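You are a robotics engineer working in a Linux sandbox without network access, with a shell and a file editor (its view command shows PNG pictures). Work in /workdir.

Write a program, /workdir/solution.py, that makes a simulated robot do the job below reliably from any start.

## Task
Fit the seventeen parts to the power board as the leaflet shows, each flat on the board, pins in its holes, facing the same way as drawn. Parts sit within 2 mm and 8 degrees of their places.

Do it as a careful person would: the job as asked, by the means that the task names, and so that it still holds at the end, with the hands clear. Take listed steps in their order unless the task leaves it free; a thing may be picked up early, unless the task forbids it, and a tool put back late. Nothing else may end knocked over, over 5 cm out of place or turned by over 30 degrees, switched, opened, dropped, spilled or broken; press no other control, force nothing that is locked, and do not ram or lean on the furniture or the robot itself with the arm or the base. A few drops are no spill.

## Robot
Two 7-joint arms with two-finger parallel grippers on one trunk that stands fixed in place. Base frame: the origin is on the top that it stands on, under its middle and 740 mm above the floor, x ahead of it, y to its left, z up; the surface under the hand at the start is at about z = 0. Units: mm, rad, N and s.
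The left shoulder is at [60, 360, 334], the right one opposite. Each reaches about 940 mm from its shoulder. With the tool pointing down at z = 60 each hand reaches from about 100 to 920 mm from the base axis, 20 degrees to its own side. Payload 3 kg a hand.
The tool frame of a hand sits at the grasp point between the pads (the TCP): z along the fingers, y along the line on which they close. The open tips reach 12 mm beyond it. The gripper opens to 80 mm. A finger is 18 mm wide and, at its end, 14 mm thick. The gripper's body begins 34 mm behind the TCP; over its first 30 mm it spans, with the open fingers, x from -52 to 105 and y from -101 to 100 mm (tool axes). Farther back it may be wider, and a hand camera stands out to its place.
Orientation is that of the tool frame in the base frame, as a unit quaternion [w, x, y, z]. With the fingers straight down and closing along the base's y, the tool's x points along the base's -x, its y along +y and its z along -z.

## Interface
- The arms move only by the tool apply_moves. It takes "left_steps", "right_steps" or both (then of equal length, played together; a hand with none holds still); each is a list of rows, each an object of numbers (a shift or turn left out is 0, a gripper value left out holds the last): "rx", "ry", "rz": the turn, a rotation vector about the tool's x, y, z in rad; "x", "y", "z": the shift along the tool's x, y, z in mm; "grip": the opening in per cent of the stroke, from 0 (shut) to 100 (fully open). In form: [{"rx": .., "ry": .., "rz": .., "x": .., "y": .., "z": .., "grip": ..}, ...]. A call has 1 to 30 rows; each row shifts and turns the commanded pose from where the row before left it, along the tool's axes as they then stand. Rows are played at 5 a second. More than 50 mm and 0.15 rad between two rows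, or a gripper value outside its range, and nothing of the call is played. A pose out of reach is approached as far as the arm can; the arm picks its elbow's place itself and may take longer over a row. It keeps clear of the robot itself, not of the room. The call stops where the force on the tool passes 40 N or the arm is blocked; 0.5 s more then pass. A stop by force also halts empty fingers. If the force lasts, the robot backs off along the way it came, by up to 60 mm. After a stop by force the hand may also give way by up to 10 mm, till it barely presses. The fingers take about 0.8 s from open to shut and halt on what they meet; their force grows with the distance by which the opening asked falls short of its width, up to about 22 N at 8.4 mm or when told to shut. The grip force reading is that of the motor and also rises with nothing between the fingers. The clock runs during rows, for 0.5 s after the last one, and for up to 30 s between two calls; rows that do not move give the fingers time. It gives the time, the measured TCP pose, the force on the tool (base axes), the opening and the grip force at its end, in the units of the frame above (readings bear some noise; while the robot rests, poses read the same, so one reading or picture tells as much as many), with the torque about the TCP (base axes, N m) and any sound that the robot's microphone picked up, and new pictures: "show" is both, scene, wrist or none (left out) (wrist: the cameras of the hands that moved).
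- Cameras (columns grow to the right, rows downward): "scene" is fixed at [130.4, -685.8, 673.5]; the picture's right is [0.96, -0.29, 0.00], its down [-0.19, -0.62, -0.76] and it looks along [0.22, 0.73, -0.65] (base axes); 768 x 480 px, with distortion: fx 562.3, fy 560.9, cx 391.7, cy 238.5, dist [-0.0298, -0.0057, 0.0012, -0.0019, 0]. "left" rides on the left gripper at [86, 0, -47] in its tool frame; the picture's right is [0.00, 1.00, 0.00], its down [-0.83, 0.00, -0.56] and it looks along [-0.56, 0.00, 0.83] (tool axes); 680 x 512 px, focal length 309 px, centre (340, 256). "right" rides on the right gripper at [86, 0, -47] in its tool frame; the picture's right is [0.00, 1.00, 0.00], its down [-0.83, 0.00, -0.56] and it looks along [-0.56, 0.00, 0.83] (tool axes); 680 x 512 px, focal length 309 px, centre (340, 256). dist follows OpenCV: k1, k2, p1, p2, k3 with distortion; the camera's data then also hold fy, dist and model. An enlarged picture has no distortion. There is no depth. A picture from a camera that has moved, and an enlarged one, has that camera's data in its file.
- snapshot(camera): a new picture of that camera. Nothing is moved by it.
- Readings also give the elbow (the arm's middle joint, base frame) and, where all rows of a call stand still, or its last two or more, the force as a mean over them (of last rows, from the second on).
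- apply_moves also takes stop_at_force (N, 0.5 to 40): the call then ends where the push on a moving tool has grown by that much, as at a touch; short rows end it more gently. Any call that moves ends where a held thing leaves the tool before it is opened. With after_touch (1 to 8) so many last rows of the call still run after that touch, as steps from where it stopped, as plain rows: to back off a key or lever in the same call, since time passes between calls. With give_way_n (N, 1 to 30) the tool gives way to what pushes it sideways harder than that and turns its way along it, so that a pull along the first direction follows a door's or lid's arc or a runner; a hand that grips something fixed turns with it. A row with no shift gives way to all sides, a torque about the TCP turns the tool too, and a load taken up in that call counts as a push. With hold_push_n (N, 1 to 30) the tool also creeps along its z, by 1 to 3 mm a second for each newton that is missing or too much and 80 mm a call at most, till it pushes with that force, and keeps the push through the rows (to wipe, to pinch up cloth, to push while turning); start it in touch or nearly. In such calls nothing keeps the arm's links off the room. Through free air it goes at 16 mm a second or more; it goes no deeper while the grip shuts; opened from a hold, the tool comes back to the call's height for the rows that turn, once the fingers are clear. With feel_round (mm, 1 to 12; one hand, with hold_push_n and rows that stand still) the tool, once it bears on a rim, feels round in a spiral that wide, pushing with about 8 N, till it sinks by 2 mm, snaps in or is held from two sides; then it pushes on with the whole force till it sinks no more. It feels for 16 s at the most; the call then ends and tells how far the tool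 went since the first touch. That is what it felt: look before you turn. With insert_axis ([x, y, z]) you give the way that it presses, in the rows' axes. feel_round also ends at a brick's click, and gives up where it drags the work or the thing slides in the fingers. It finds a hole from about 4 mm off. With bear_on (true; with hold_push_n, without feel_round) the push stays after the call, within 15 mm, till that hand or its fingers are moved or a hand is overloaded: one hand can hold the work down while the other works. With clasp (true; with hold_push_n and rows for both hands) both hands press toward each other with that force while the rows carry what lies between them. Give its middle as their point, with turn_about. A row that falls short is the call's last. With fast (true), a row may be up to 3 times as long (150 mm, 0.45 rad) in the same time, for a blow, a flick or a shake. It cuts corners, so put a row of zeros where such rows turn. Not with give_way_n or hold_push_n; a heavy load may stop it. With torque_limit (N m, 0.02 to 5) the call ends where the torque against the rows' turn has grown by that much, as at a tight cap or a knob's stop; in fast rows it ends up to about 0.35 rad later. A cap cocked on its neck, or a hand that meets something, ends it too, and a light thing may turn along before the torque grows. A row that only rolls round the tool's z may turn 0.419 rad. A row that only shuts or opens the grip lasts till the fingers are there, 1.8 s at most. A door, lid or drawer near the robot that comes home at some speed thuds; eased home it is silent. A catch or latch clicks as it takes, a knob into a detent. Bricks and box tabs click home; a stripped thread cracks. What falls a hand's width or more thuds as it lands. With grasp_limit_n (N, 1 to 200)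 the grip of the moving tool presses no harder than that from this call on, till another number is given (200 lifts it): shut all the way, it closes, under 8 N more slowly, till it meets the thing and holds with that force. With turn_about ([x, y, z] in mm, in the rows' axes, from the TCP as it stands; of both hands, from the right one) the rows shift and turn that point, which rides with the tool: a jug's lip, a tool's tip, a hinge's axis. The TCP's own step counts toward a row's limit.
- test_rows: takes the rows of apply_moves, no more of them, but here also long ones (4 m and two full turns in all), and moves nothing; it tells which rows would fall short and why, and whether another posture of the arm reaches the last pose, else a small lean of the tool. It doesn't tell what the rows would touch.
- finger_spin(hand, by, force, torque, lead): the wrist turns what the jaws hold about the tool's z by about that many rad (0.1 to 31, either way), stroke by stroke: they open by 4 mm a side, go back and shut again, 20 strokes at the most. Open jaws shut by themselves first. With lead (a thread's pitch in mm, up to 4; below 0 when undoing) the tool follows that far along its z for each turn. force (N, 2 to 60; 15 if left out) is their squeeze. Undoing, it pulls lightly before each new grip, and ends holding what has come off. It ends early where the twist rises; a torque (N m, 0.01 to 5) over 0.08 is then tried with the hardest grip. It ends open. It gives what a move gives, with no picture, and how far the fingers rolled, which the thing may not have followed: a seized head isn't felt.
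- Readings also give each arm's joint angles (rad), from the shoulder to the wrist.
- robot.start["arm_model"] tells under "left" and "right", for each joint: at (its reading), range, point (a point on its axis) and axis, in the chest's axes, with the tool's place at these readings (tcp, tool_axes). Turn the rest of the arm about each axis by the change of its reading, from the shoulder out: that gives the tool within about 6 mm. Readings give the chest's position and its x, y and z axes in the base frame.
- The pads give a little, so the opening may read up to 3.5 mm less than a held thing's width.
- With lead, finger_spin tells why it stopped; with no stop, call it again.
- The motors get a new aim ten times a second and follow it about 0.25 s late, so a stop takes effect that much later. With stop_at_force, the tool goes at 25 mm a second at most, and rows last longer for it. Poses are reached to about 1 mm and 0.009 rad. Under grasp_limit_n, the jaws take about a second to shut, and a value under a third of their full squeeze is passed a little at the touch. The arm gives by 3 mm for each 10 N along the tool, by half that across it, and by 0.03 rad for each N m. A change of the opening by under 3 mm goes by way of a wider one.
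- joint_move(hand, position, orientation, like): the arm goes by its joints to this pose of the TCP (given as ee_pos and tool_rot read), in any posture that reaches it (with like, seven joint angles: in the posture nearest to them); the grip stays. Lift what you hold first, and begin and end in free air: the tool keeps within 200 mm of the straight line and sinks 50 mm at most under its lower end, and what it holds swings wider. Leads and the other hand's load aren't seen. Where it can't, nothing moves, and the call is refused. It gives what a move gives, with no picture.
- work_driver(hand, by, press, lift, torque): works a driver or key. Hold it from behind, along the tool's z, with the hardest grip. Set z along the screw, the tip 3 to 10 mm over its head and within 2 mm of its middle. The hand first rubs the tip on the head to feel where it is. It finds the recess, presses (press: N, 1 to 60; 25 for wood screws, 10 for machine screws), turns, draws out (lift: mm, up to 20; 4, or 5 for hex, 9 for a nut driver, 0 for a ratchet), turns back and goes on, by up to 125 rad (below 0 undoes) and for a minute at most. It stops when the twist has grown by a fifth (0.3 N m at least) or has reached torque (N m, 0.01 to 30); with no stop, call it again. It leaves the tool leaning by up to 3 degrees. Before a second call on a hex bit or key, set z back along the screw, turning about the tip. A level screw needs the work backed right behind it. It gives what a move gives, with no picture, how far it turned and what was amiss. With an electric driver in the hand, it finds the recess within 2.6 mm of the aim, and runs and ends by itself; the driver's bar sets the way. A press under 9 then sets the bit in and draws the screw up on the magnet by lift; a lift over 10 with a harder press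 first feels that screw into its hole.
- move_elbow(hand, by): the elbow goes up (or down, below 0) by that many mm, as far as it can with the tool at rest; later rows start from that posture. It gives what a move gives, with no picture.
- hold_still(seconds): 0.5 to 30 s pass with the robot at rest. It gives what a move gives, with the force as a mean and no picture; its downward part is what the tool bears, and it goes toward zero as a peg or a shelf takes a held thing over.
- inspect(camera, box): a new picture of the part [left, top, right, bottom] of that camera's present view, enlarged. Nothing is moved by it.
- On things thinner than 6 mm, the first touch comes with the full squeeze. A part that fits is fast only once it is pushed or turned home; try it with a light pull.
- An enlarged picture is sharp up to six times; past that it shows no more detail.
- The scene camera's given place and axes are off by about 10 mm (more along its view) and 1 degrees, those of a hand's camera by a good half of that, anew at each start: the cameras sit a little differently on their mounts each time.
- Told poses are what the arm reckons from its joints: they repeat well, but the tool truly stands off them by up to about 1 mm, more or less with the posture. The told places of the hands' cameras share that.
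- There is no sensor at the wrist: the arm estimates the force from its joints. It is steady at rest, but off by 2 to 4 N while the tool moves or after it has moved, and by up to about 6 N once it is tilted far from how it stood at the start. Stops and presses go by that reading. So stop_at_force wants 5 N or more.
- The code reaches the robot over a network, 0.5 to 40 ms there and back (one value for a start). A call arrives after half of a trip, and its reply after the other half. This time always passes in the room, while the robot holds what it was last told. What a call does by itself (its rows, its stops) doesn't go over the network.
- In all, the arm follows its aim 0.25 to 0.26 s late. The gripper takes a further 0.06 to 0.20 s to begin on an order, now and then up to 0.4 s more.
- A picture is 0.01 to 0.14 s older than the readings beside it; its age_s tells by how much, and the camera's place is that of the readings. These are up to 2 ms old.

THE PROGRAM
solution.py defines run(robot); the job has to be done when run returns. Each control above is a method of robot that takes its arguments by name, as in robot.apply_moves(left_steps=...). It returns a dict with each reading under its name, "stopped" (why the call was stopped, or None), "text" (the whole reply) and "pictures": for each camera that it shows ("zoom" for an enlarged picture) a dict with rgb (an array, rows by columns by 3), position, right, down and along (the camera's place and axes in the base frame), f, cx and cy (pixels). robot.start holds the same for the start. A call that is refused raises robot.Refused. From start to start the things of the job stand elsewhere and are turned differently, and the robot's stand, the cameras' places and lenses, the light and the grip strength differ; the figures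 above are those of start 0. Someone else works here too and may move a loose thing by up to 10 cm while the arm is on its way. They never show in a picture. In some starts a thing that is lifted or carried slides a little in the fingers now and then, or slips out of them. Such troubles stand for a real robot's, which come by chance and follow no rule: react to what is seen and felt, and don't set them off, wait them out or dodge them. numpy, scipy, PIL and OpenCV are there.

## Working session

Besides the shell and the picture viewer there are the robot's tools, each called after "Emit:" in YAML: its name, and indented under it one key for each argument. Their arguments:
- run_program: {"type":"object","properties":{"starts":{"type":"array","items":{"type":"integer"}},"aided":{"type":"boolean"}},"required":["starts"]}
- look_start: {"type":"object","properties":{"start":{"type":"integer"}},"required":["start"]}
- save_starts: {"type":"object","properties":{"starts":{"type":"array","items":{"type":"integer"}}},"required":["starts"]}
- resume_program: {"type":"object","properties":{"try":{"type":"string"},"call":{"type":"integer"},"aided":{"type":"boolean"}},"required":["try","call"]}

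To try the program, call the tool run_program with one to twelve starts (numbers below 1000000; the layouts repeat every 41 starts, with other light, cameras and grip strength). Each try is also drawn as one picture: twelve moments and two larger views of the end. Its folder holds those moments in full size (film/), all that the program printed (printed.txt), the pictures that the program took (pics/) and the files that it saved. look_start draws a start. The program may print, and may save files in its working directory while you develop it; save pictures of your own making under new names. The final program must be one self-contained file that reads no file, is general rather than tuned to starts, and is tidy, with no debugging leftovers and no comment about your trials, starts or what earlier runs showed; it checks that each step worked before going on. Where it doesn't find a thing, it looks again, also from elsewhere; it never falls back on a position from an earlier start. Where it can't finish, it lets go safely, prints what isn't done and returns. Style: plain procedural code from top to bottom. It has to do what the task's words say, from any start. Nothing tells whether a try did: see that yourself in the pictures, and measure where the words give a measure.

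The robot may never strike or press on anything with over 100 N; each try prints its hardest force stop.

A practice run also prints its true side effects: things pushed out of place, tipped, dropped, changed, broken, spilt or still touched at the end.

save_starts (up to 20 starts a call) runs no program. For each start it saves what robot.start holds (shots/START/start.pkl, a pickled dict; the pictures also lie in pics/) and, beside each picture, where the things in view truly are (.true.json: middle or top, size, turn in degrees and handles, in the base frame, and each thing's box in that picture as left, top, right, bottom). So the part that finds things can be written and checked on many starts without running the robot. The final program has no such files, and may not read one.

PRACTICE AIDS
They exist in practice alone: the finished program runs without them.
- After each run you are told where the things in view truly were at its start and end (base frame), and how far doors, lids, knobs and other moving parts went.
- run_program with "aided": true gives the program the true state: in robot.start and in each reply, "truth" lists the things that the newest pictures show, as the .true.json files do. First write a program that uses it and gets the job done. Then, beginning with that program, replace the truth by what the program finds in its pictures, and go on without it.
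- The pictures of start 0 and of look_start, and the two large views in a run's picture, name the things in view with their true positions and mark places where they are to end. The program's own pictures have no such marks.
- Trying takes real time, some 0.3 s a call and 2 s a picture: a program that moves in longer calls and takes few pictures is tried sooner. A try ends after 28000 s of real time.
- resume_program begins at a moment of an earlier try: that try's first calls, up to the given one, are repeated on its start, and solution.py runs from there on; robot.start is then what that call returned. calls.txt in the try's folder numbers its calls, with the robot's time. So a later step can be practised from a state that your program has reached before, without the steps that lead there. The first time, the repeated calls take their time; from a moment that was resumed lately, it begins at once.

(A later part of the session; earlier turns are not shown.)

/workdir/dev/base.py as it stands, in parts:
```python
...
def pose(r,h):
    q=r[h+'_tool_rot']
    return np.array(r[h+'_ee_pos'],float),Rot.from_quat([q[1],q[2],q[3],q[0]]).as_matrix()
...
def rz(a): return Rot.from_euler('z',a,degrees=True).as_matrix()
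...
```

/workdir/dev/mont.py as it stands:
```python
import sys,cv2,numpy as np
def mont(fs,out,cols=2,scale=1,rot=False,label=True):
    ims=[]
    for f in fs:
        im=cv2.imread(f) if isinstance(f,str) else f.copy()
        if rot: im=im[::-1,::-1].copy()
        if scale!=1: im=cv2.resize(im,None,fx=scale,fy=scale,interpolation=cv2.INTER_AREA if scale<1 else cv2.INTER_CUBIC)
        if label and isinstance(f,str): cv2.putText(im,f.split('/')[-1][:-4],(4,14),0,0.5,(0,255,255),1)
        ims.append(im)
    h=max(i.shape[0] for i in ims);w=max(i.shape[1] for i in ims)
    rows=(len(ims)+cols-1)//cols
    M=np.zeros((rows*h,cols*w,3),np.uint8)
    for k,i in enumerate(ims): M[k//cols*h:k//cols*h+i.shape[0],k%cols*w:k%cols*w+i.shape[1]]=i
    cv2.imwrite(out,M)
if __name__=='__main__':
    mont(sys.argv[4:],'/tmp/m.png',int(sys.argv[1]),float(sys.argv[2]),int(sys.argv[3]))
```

View /tmp/m1.png

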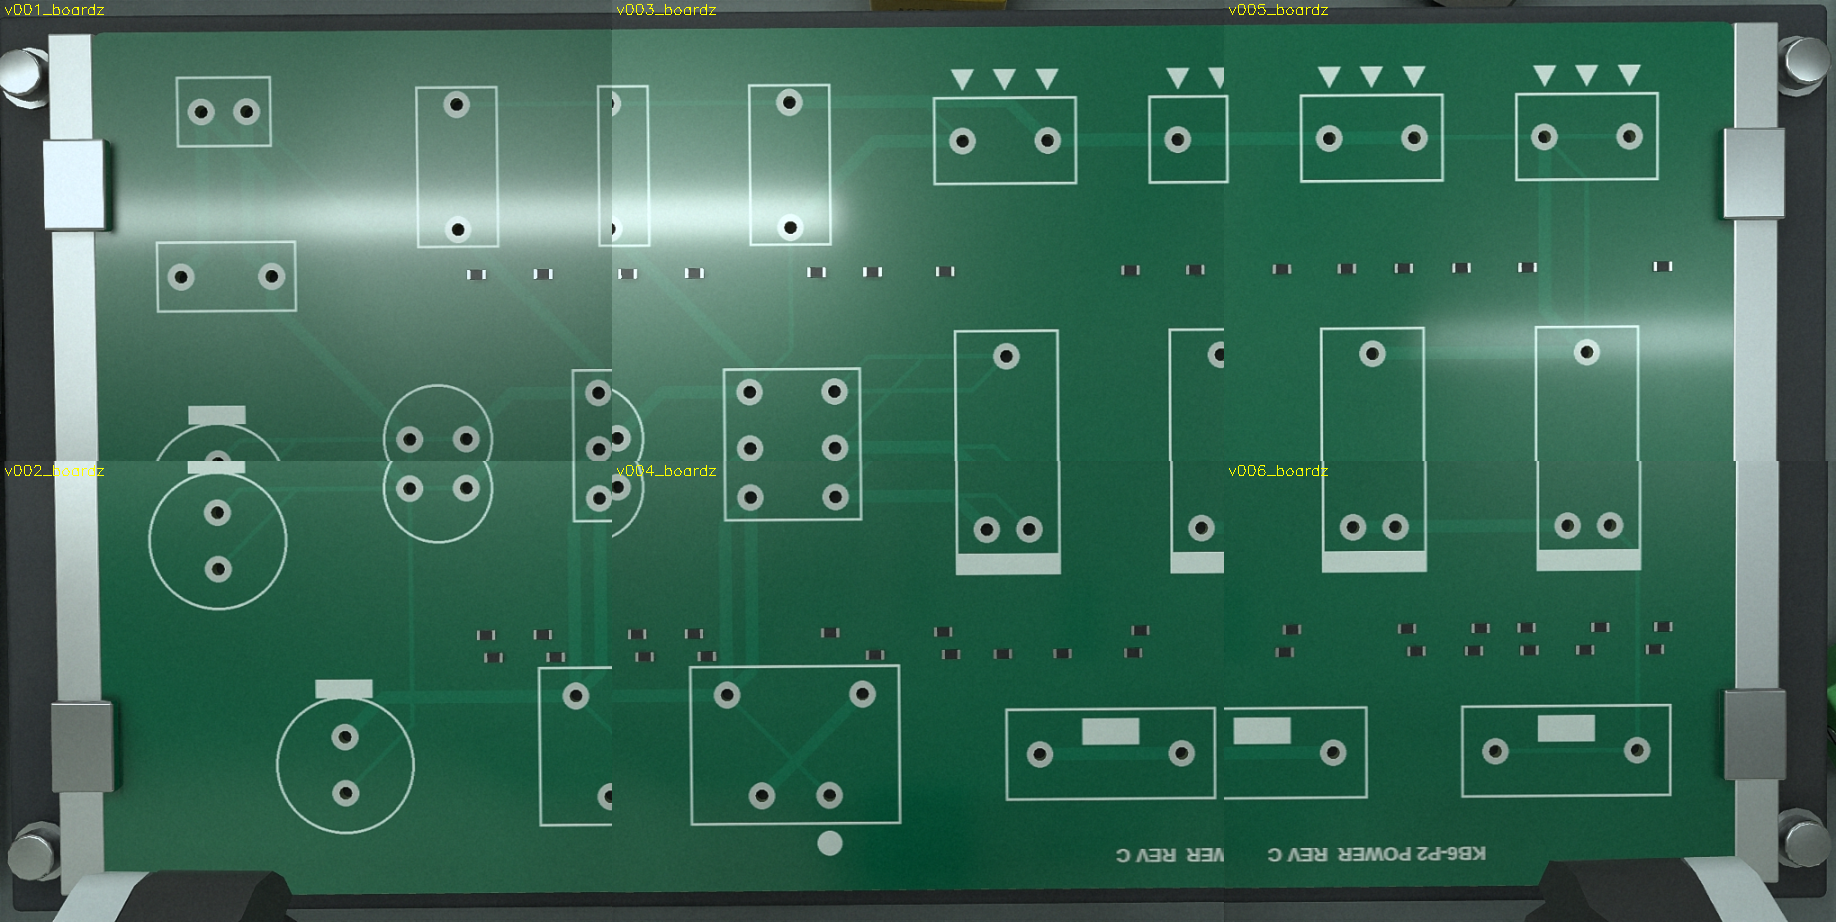

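View /tmp/m2.png

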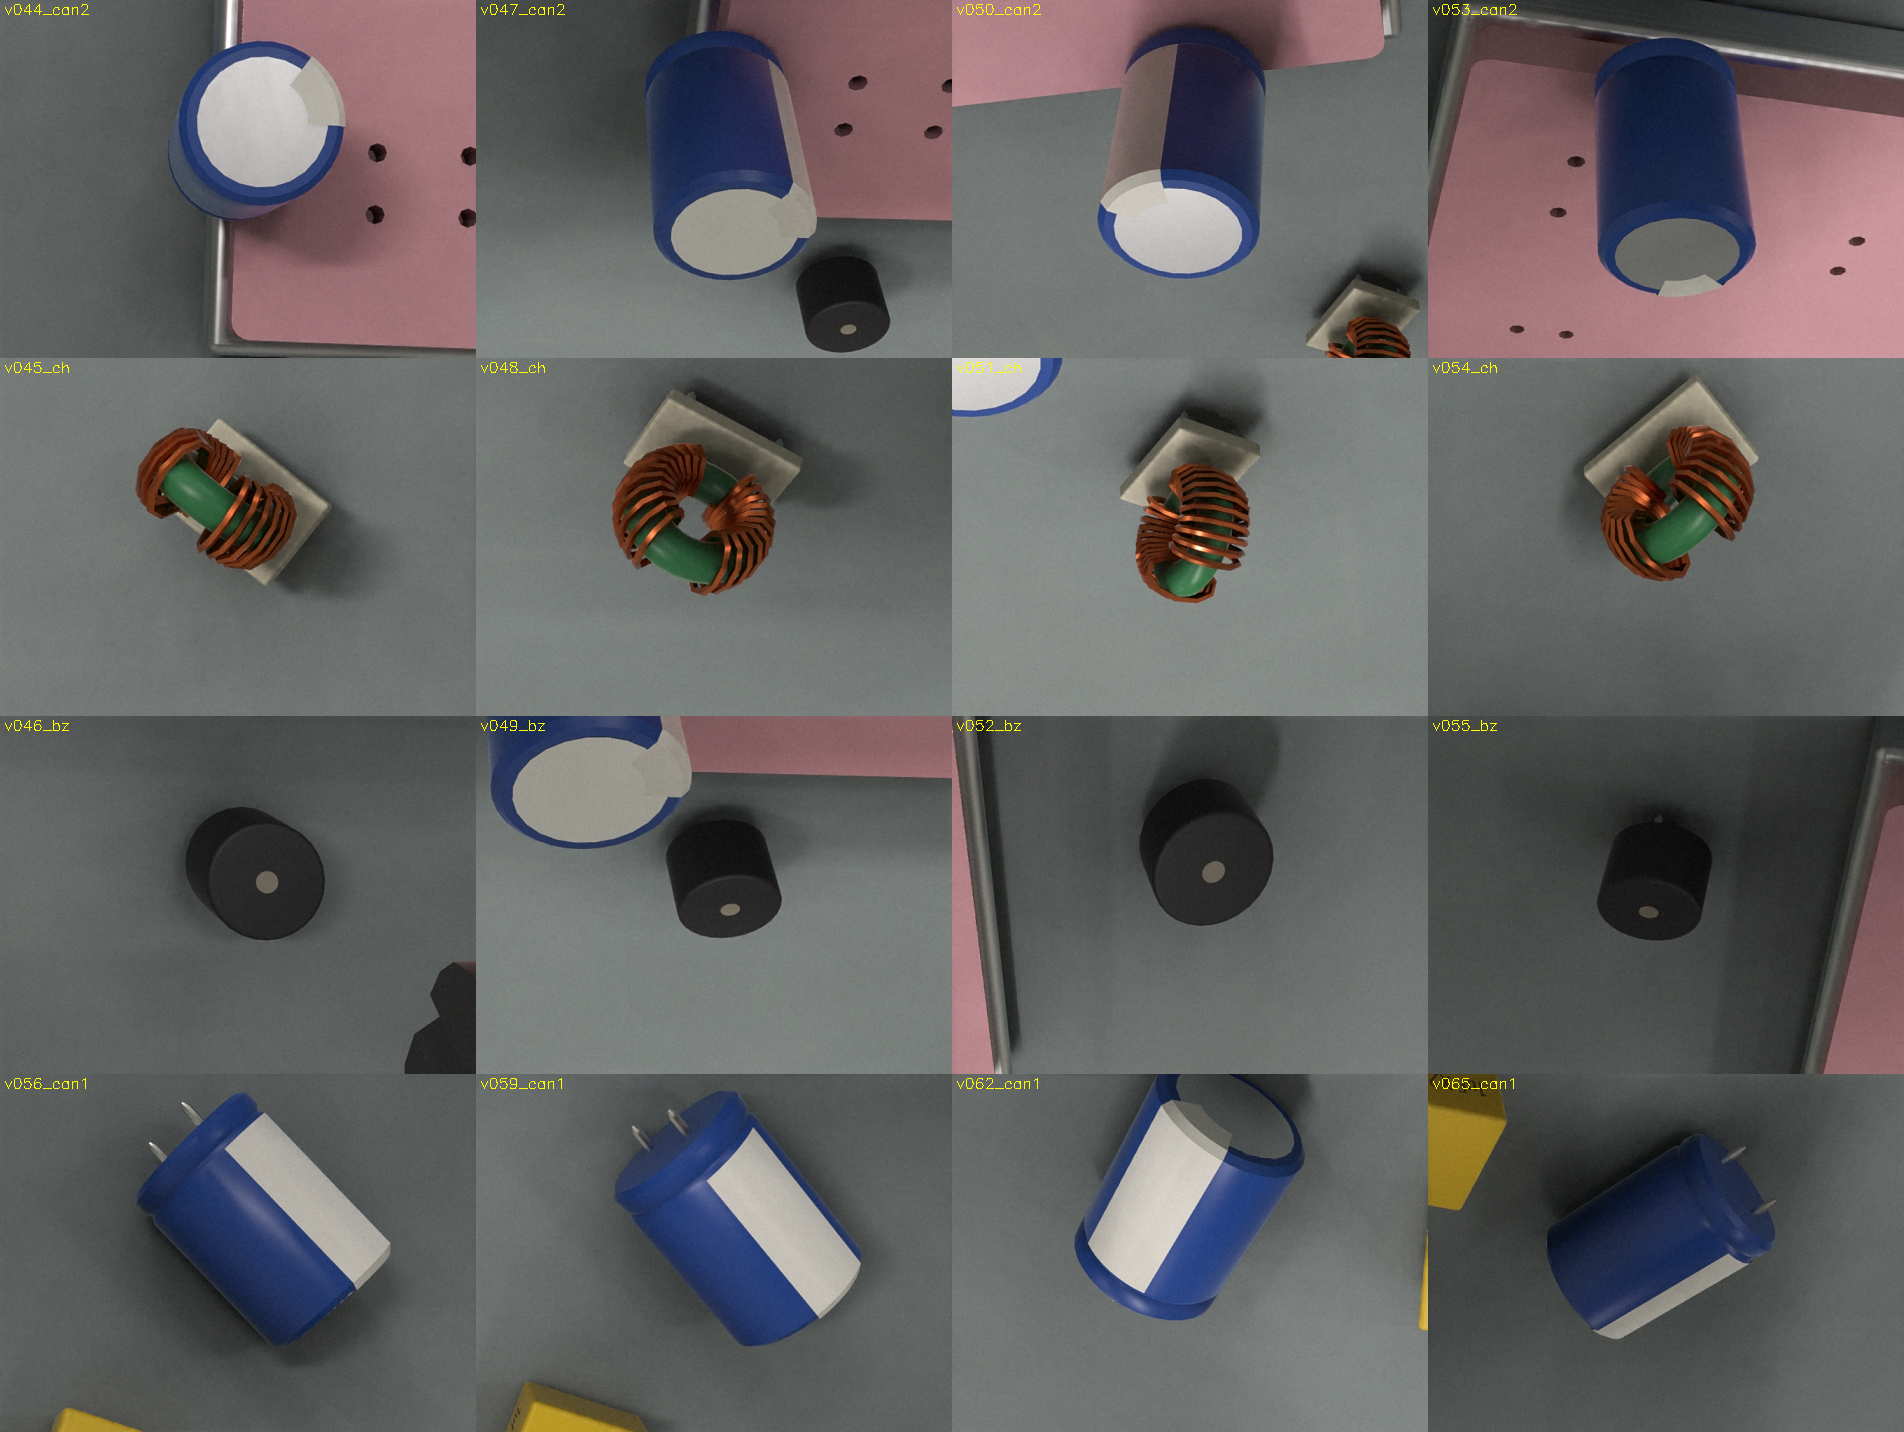

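View /tmp/m.png

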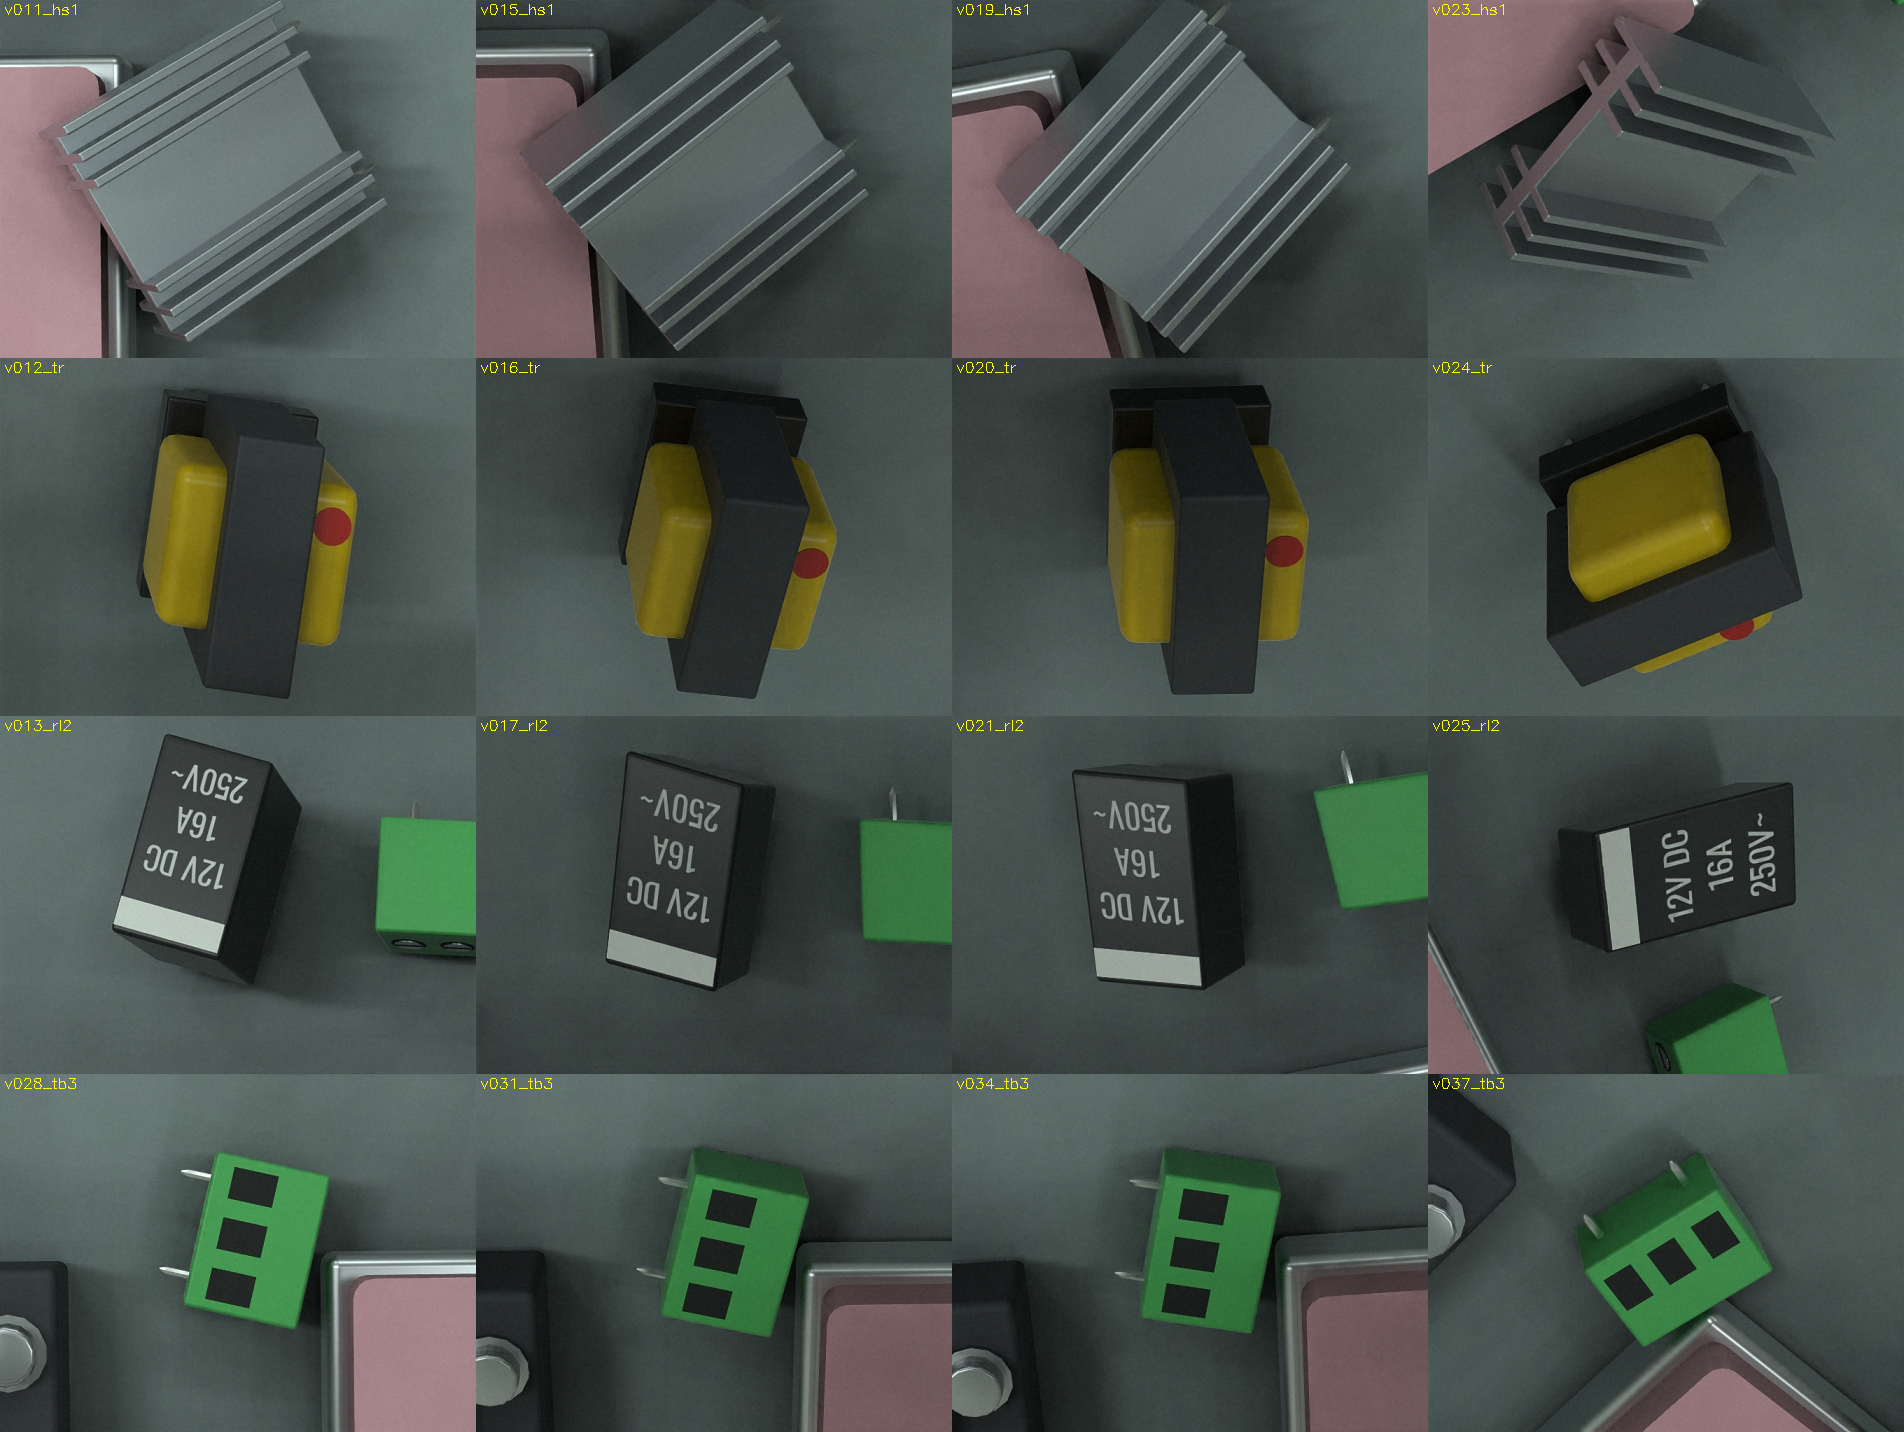

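```bash
cd /workdir && python3 dev/mont.py 4 0.7 0 runs/005*/v*_{ws,rs,fc,rl1}.png
```

```text
(no output)
```

View /tmp/m.png

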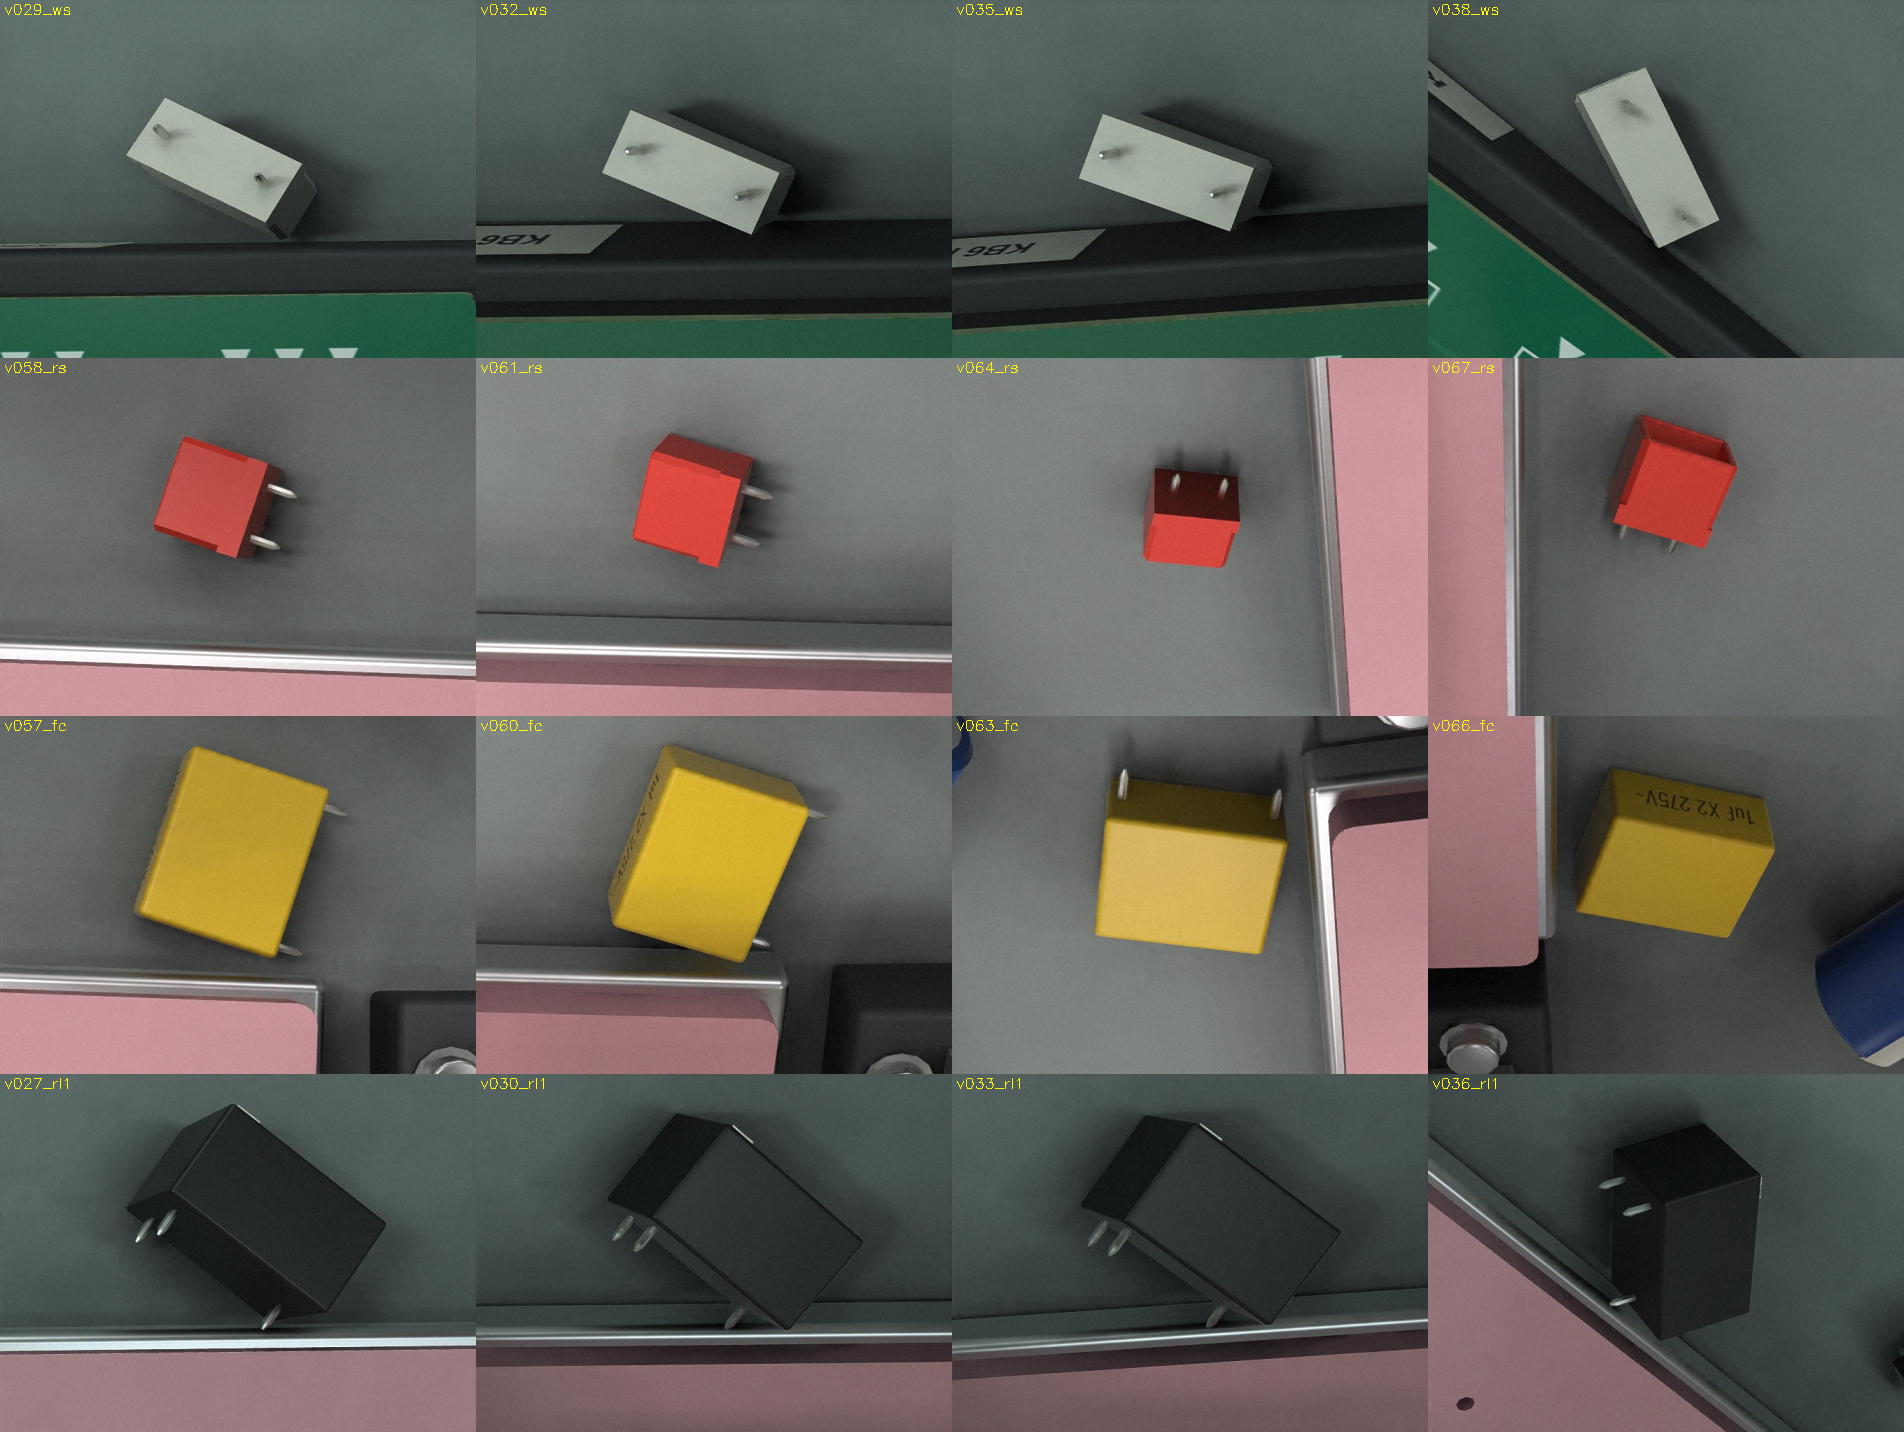

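```bash
cd /workdir && cat > dev/cal0.py <<'E'
import pickle,numpy as np,cv2,sys
sys.path.insert(0,'dev')
from base import *
from scipy.optimize import least_squares
np.set_printoptions(suppress=True,precision=2,linewidth=160)
D='runs/005_start0/'
L=pickle.load(open(D+'log.pkl','rb'))
seen=set()
for e in L:
    p,R=pose(e['r'],e['hand']);c=e['cam']
    if tuple(p) in seen: continue
    seen.add(tuple(p))
    Rc=np.array([c['right'],c['down'],c['along']]).T
    print(e['hand'],R.T@(c['position']-p),Rot.from_matrix(R.T@Rc).as_euler('xyz',degrees=True))
for e in L[:7]: print(e['cam'])
E
python3 dev/cal0.py; for s in 1 2 3 4 5; do cat shots/$s/pics/000_left.json; echo; done
```

```text
left [ 86.26   0.34 -48.25] [-34.15  -0.02  90.01]
left [ 85.48   0.54 -48.63] [-34.2    0.01  90.02]
left [ 86.3    0.12 -48.53] [-34.16  -0.06  90.04]
left [ 85.8    0.39 -48.31] [-34.21   0.06  90.06]
left [ 86.41  -0.7  -48.39] [-34.2   -0.11  89.95]
left [ 86.48   0.31 -48.12] [-34.16   0.07  90.  ]
left [ 86.42   0.23 -48.41] [-34.18  -0.02  90.  ]
left [ 86.26   0.44 -48.7 ] [-34.17   0.    90.02]
left [ 85.62   0.41 -48.67] [-34.3   -0.01  89.98]
left [ 86.54   0.64 -48.3 ] [-34.18  -0.01  90.03]
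left [ 86.11   0.29 -48.68] [-34.13  -0.05  90.02]
left [ 86.21   0.33 -48.56] [-34.21  -0.04  90.01]
left [ 85.64   0.38 -48.3 ] [-34.28  -0.    89.93]
right [ 85.71   0.06 -48.03] [-34.24  -0.04  90.02]
right [ 85.83  -0.55 -48.02] [-34.25   0.01  90.04]
right [ 85.03   0.56 -47.63] [-34.18   0.02  89.95]
right [ 84.95  -0.31 -47.73] [-34.17   0.07  89.93]
right [ 86.61  -0.8  -47.73] [-34.31   0.04  89.92]
right [ 85.52  -0.26 -48.37] [-34.14  -0.01  89.88]
right [ 85.13  -0.4  -48.  ] [-34.13   0.09  89.95]
right [ 85.86   0.45 -47.93] [-34.24  -0.01  89.97]
right [ 86.12  -0.93 -47.99] [-34.21  -0.01  89.95]
right [ 85.55  -0.28 -48.23] [-34.19   0.03  89.98]
right [ 85.22  -0.3  -47.9 ] [-34.16   0.07  89.97]
right [ 85.36   0.63 -48.01] [-34.1   -0.08  89.97]
right [ 85.96  -0.66 -48.13] [-34.25   0.15  89.95]
{'position': array([310.6,  70.1, 221.5]), 'right': array([-0.,  1.,  0.]), 'down': array([1.  , 0.  , 0.01]), 'along': array([ 0.01,  0.  , -1.  ]), 'f': 308.7, 'cx': 340.0, 'cy': 256.0, 'age_s': 0.044}
{'position': array([310.6,  70.1, 221.5]), 'right': array([-0.,  1.,  0.]), 'down': array([1.  , 0.  , 0.01]), 'along': array([ 0.01,  0.  , -1.  ]), 'f': 1204.6, 'cx': 850.8, 'cy': 481.6, 'age_s': 0.041}
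{'position': array([310.6,  70.1, 221.5]), 'right': array([-0.,  1.,  0.]), 'down': array([1.  , 0.  , 0.01]), 'along': array([ 0.01,  0.  , -1.  ]), 'f': 1207.3, 'cx': 851.6, 'cy': 23.9, 'age_s': 0.027}
{'position': array([310.6,  70.1, 221.5]), 'right': array([-0.,  1.,  0.]), 'down': array([1.  , 0.  , 0.01]), 'along': array([ 0.01,  0.  , -1.  ]), 'f': 1204.9, 'cx': 338.8, 'cy': 480.6, 'age_s': 0.024}
{'position': array([310.6,  70.1, 221.5]), 'right': array([-0.,  1.,  0.]), 'down': array([1.  , 0.  , 0.01]), 'along': array([ 0.01,  0.  , -1.  ]), 'f': 1207.7, 'cx': 339.6, 'cy': 22.8, 'age_s': 0.031}
{'position': array([310.6,  70.1, 221.5]), 'right': array([-0.,  1.,  0.]), 'down': array([1.  , 0.  , 0.01]), 'along': array([ 0.01,  0.  , -1.  ]), 'f': 1205.5, 'cx': -173.0, 'cy': 479.6, 'age_s': 0.051}
{'position': array([310.6,  70.1, 221.5]), 'right': array([-0.,  1.,  0.]), 'down': array([1.  , 0.  , 0.01]), 'along': array([ 0.01,  0.  , -1.  ]), 'f': 1208.2, 'cx': -172.2, 'cy': 21.9, 'age_s': 0.047}
{"position": [378.6, 312.1, 365.4], "right": [0.0009, 1.0, -0.0011], "down": [0.8279, -0.0001, 0.5609], "along": [0.5609, -0.0014, -0.8279], "f": 308.7, "cx": 340.0, "cy": 256.0, "age_s": 0.029}
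{"position": [435.9, 350.3, 355.4], "right": [0.0011, 1.0, -0.0008], "down": [0.827, -0.0006, 0.5622], "along": [0.5622, -0.0013, -0.827], "f": 308.7, "cx": 340.0, "cy": 256.0, "age_s": 0.039}
{"position": [475.1, 189.7, 385.3], "right": [0.0012, 1.0, 0.0012], "down": [0.8271, -0.0016, 0.562], "along": [0.562, 0.0002, -0.8271], "f": 308.7, "cx": 340.0, "cy": 256.0, "age_s": 0.09}
{"position": [472.0, -43.1, 394.6], "right": [0.0003, 1.0, -0.0014], "down": [0.8267, 0.0005, 0.5627], "along": [0.5627, -0.0013, -0.8267], "f": 308.7, "cx": 340.0, "cy": 256.0, "age_s": 0.046}
{"position": [539.6, 252.3, 330.0], "right": [0.0035, 1.0, 0.0032], "down": [0.8268, -0.0048, 0.5625], "along": [0.5625, 0.0008, -0.8268], "f": 308.7, "cx": 340.0, "cy": 256.0, "age_s": 0.028}
```

```bash
cd /workdir && cat > dev/cal1.py <<'E'
import pickle,numpy as np,cv2,sys
sys.path.insert(0,'dev')
from base import *
from scipy.optimize import least_squares
np.set_printoptions(suppress=True,precision=2,linewidth=160)
D='runs/005_start0/'
L=pickle.load(open(D+'log.pkl','rb'))
pts=[]
for e in L[1:7]:
    c=e['cam'];g=cv2.imread(D+e['file'])[:,:,2].astype(np.float32)
    s=c['f']/172
    yy,xx=np.mgrid[-22:23,-22:23];r=np.hypot(xx,yy)/s
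    T=cv2.GaussianBlur(np.where(r<1.1,0,np.where(r<2.2,1,0.25)).astype(np.float32),(0,0),.8)
    m=cv2.matchTemplate(g,T,cv2.TM_CCOEFF_NORMED)
    pk=np.argwhere((m==cv2.dilate(m,np.ones((15,15))))&(m>.6))
    for y,x in pk:
        if min(y,x)<1 or y>=m.shape[0]-1 or x>=m.shape[1]-1: continue
        dx=.5*(m[y,x-1]-m[y,x+1])/(m[y,x-1]-2*m[y,x]+m[y,x+1]);dy=.5*(m[y-1,x]-m[y+1,x])/(m[y-1,x]-2*m[y,x]+m[y+1,x])
        pts.append([(x+dx+22+.5-c['cx'])/c['f'],(y+dy+22+.5-c['cy'])/c['f'],m[y,x]])
pts=np.array(pts);U=[]
for p in pts:
    k=np.linalg.norm(pts[:,:2]-p[:2],axis=1)<.01
    if k.sum()>1 and not any(np.linalg.norm(u-p[:2])<.01 for u in U): print('dup',np.ptp(pts[k,:2],axis=0)*1200)
    if not any(np.linalg.norm(u-p[:2])<.01 for u in U): U.append(pts[k,:2].mean(0))
U=np.array(U);print(len(U))
P=np.stack([-U[:,0],U[:,1]],1)*192
P=P[np.lexsort((P[:,0],np.round(P[:,1]/4)))]
print(P.T)
np.save('/tmp/P.npy',P)
E
python3 dev/cal1.py
```

```text
dup [0.02 0.05]
dup [0.03 0.01]
dup [0.06 0.04]
dup [0.03 0.04]
dup [0.01 0.03]
dup [0.02 0.06]
39
[[  22.58   54.74   91.93   99.97  -99.32  -84.27  -61.26  -46.19  -23.16   -8.08   87.47  103.53  -91.8   -53.85  -15.85   14.59   29.62   53.03   63.04
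    14.5    29.53   97.    -95.54  -88.05  -57.66  -50.16  -19.73  -12.23   96.85    9.73   33.65   74.45 -100.33  -75.31  -46.66  -21.62   15.55   27.49
    74.31]
 [ -58.45  -58.24  -56.98  -56.92  -52.25  -52.14  -51.99  -51.88  -51.71  -51.61  -27.82  -27.7   -14.1   -13.78  -13.5    -7.27   -7.16    0.99    1.07
     2.72    2.83    5.33    7.88    7.94    8.17    8.22    8.45    8.5    15.31   37.54   37.72   45.     47.59   47.79   48.01   48.21   55.44   55.54
    54.91]]
```

```bash
cd /workdir && cat > /tmp/a.py <<'E'
import numpy as np,cv2
np.set_printoptions(suppress=True,precision=2,linewidth=160)
P=np.load('/tmp/P.npy')
a=-np.arctan2(.64,91.24);R=np.array([[np.cos(a),-np.sin(a)],[np.sin(a),np.cos(a)]])
Q=P@R.T
print(Q.T)
G=np.round(Q*2)/2
G[:,1]=np.round(Q[:,1]);
G[[0,1],1]=-58.5
G[4:10,0]=[-99.5,-84.5,-61.5,-46.5,-23.5,-8.5]
G[22:28,0]=[-95.75,-88.25,-57.75,-50.25,-19.75,-12.25]
G[12:15,1]=-13.5;G[22:28,1]=8.5
k=list(range(4,10))+list(range(22,28))+[12,13,14]
H,_=cv2.findHomography(Q[k],G[k]);Q2=cv2.perspectiveTransform(Q[None],H)[0];print(Q2.T)
E
python3 /tmp/a.py
```

```text
[[ 22.17  54.33  91.52  99.57 -99.69 -84.63 -61.62 -46.55 -23.52  -8.44  87.28 103.33 -91.89 -53.94 -15.95  14.53  29.57  53.04  63.04  14.52  29.54  97.04
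  -95.48 -88.   -57.6  -50.1  -19.67 -12.17  96.95  10.    33.91  74.76 -99.99 -74.97 -46.32 -21.28  15.94  27.88  74.69]
 [-58.61 -58.62 -57.62 -57.62 -51.55 -51.55 -51.56 -51.55 -51.55 -51.55 -28.43 -28.42 -13.46 -13.4  -13.39  -7.38  -7.37   0.62   0.63   2.62   2.62   4.65
    8.55   8.55   8.57   8.57   8.59   8.59  14.63  37.48  37.49  44.47  48.29  48.31  48.34  48.36  55.33  55.34  54.39]]
[[  22.08   54.12   91.16   99.16  -99.55  -84.51  -61.53  -46.48  -23.49   -8.44   87.02  103.02  -91.99  -54.01  -16.01   14.45   29.47   52.92   62.91
    14.42   29.45   96.87  -95.72  -88.21  -57.76  -50.25  -19.79  -12.28   96.82    9.88   33.83   74.73 -100.49  -75.36  -46.61  -21.48   15.82   27.79
    74.69]
 [ -59.05  -59.07  -58.07  -58.06  -51.97  -51.97  -51.98  -51.98  -51.98  -51.98  -28.79  -28.79  -13.66  -13.62  -13.62   -7.58   -7.58    0.46    0.46
     2.49    2.49    4.49    8.55    8.55    8.55    8.54    8.53    8.53   14.55   37.71   37.69   44.72   48.78   48.77   48.77   48.76   55.78   55.78
    54.77]]
```

```bash
cd /workdir && cat > dev/cal2.py <<'E'
import pickle,numpy as np,cv2,sys
sys.path.insert(0,'dev')
from base import *
from scipy.optimize import least_squares
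np.set_printoptions(suppress=True,precision=2,linewidth=160)
PINS=dict(buzzer=[(-5,0),(5,0)],white=[(-8,0),(8,0)],red=[(-4,0),(4,0)],terminal=[(-7.5,0),(7.5,0)],relay=[(0,-11),(-3.75,11),(3.75,11)],choke=[(-7.5,-5),(7.5,-5),(-7.5,5),(7.5,5)],film=[(0,-11),(0,11)],transformer=[(-12,-9),(12,-9),(-6,9),(6,9)],can=[(0,-5),(0,5)],sink=[(-12.5,0),(12.5,0)])
PL=[('buzzer',58,0),('white',95,-29),('red',95,-58),('terminal',-92,-52),('terminal',-54,-52),('terminal',-16,-52),('relay',-92,-3),('relay',-54,-3),('relay',-16,-3),('choke',22,-3),('film',22,-48),('film',54,-48),('transformer',22,46),('can',97,9),('can',75,49),('sink',-88,48),('sink',-34,48)]
HOLES=np.array([(x+a,y+b,0) for k,x,y in PL for a,b in PINS[k]],float)
def T(p,R):
    M=np.eye(4);M[:3,:3]=R;M[:3,3]=p;return M
def ex(v): return T(v[:3],Rot.from_rotvec(v[3:6]).as_matrix())
def lg(M): return np.r_[M[:3,3],np.degrees(Rot.from_matrix(M[:3,:3]).as_rotvec())]
def ap(M,P): return P@M[:3,:3].T+M[:3,3]
inv=np.linalg.inv
def camT(c): return T(c['position'],Rot.from_matrix(np.array([c['right'],c['down'],c['along']]).T).as_matrix())
def pr(c,C,P):
    q=ap(inv(C),P);return q[...,:2]/q[...,2:]*c['f']+[c['cx']-.5,c['cy']-.5]
def find(g,c,C,B,rad):
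    res=.25;n=int((rad+3.2)/res);yy,xx=np.mgrid[-n:n+1,-n:n+1]*res
    k=int(3.2/res);r=np.hypot(*np.mgrid[-k:k+1,-k:k+1])*res
    out={}
    for i,h in enumerate(HOLES):
        uv=pr(c,C,ap(B,np.stack([xx,yy,0*xx],-1)+h)).astype(np.float32)
        if uv.min()<0 or uv[...,0].max()>679 or uv[...,1].max()>511: continue
        px=np.linalg.norm(uv[n,n+1]-uv[n,n])
        Tm=cv2.GaussianBlur(np.where(r<1.1,0,np.where(r<2.3,1,0.25)).astype(np.float32),(0,0),max(.5,.7/px))
        m=cv2.matchTemplate(cv2.remap(g,uv[...,0],uv[...,1],cv2.INTER_CUBIC),Tm,cv2.TM_CCOEFF_NORMED)
        out[i]=m
    return out,res
def peak(m):
    y,x=np.unravel_index(m[1:-1,1:-1].argmax(),m[1:-1,1:-1].shape);y+=1;x+=1
    dx=.5*(m[y,x-1]-m[y,x+1])/(m[y,x-1]-2*m[y,x]+m[y,x+1]);dy=.5*(m[y-1,x]-m[y+1,x])/(m[y-1,x]-2*m[y,x]+m[y+1,x])
    return np.array([x+dx,y+dy])-m.shape[0]//2,m[y,x]
if __name__=='__main__':
  P=np.load('/tmp/P.npy');idx=np.linalg.norm(P[:,None]-HOLES[None,:,:2],axis=2).argmin(1)
  H,_=cv2.findHomography(P,HOLES[idx,:2]);print(np.abs(cv2.perspectiveTransform(P[None],H)[0]-HOLES[idx,:2]).max())
  D='runs/005_start0/'
  L=pickle.load(open(D+'log.pkl','rb'))
  M0=T([86,0,-48],Rot.from_euler('xyz',[-34.2,0,90],degrees=True).as_matrix())
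  OUT={}
  for h in ('left','right'):
    obs=[]
    for e in L:
        if e['tag']!='board' or e['hand']!=h: continue
        c=e['cam'];g=cv2.imread(D+e['file'])[:,:,2].astype(np.float32);C=camT(c)
        B=T([312,72,25],rz(-90))
        ms,res=find(g,c,C,B,20)
        d,s=peak(sum(cv2.dilate(m,np.ones((7,7))) for m in ms.values()))
        B=B@T([*(d*res),0],np.eye(3))
        for rad in (3,1.5):
            ms,res=find(g,c,C,B,rad)
            pk={i:peak(m) for i,m in ms.items()};ii=[i for i in pk if pk[i][1]>.7]
            uv=np.array([pr(c,C,ap(B,HOLES[i]+[*(pk[i][0]*res),0])) for i in ii])
            r=least_squares(lambda v:(pr(c,C,ap(B@ex(v),HOLES[ii]))-uv).ravel(),np.zeros(6),loss='soft_l1',f_scale=.3)
            B=B@ex(r.x)
        print(h,len(ii),r.fun.std(),lg(B))
        obs.append((c,C,T(*pose(e['r'],h)),ii,uv,inv(C)@B))
    for mode in ('cam','tool'):
      for sc in (0,1):
        def f(v): return np.concatenate([(pr(c,(C if mode=='cam' else E@M0)@ex(v[:6]),ap(T([312,72,25],rz(-90))@ex(v[6:12]),HOLES[ii]*(1+sc*v[12])))-uv).ravel() for c,C,E,ii,uv,_ in obs])
        r=least_squares(f,np.zeros(13))
        print(mode,r.fun.std().round(3),lg(ex(r.x[:6])),lg(T([312,72,25],rz(-90))@ex(r.x[6:])),r.x[12])
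        if sc==0:
            OUT[h,mode]=(ex(r.x[:6]),T([312,72,25],rz(-90))@ex(r.x[6:]))
            for c,C,E,ii,uv,CB in obs: print('     ',lg((C if mode=='cam' else E@M0)@ex(r.x[:6])@CB))
  pickle.dump(OUT,open('dev/cal_start0.pkl','wb'))
E
python3 dev/cal2.py
```

```text
0.10434480388342138
left 39 0.05706551516296026 [312.28  70.07  29.32  -0.51   0.37 -89.45]
left 41 0.07915647364560081 [313.25  67.51  27.82  -0.37  -0.46 -89.59]
left 41 0.07884148657181356 [311.82  74.19  27.87  -0.25   0.79 -89.58]
left 41 0.09750253092770983 [310.59  70.52  27.04  -0.72   0.18 -89.66]
left 39 0.0646984710157491 [315.23  74.55  28.49   0.52   0.61 -89.52]
cam 0.171 [-0.28  0.38  3.95 -0.52  0.35  0.13] [314.43  71.23  25.34   0.     0.08 -89.54] 0.0
      [314.43  70.98  25.4    0.18   0.24 -89.58]
      [314.35  71.24  25.4    0.09   0.09 -89.54]
      [314.49  71.39  25.46   0.     0.12 -89.53]
      [314.52  71.25  25.21  -0.04   0.06 -89.53]
      [314.36  71.23  25.43   0.07   0.05 -89.53]
cam 0.157 [-0.3   0.28  2.24 -0.54  0.36  0.14] [314.43  71.24  25.31   0.02   0.07 -89.54] 0.009489970711591834
tool 0.165 [ 0.11  0.33  4.57 -0.54  0.17  0.28] [314.76  70.61  24.37  -0.05  -0.03 -89.72] 0.0
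      [314.7   70.48  24.42   0.11   0.06 -89.74]
      [314.87  70.62  24.28   0.13  -0.01 -89.73]
      [314.74  70.75  24.42  -0.04   0.07 -89.7 ]
      [314.73  70.67  24.38  -0.12  -0.04 -89.71]
      [314.71  70.43  24.36   0.04   0.08 -89.8 ]
tool 0.165 [ 0.11  0.34  4.69 -0.54  0.17  0.28] [314.76  70.61  24.37  -0.05  -0.03 -89.72] -0.0006614621728509333
right 40 0.08135497464946145 [310.63  70.03  30.15   0.03  -0.52 -89.93]
right 41 0.079534290059237 [311.78  63.67  27.25   0.53  -0.2  -90.12]
right 41 0.07677211156709493 [312.3   75.75  26.94  -0.48  -0.25 -90.12]
right 41 0.08794576904771197 [308.16  70.08  25.72   0.08  -0.51 -90.17]
right 41 0.06546918359304146 [318.77  64.03  28.39   0.51   0.36 -90.07]
cam 0.137 [-1.35  6.24  5.53  0.39  0.33  0.2 ] [315.59  69.69  24.7    0.05   0.12 -90.13] 0.0
      [315.6   69.79  24.67  -0.02   0.05 -90.13]
      [315.47  69.62  24.84  -0.     0.11 -90.13]
      [315.6   69.58  24.57   0.05   0.06 -90.14]
      [315.61  69.7   24.68   0.07   0.1  -90.12]
      [315.71  69.73  24.85  -0.01   0.05 -90.15]
cam 0.135 [-1.34  6.23  5.03  0.39  0.33  0.21] [315.6   69.69  24.69   0.05   0.11 -90.15] 0.0028132705913990435
tool 0.191 [-1.04  5.63  6.41  0.29  0.26  0.3 ] [314.9   69.81  24.     0.07  -0.01 -90.27] 0.0
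      [314.97  69.95  23.92   0.01  -0.03 -90.23]
      [314.84  69.86  23.86   0.07   0.09 -90.21]
      [314.71  69.81  24.17  -0.03  -0.06 -90.3 ]
      [314.94  69.82  24.05   0.13  -0.05 -90.32]
      [315.    69.72  23.92   0.09   0.01 -90.33]
tool 0.191 [-1.04  5.63  6.27  0.28  0.26  0.3 ] [314.9   69.81  24.     0.07  -0.01 -90.28] 0.000775865631708989
```

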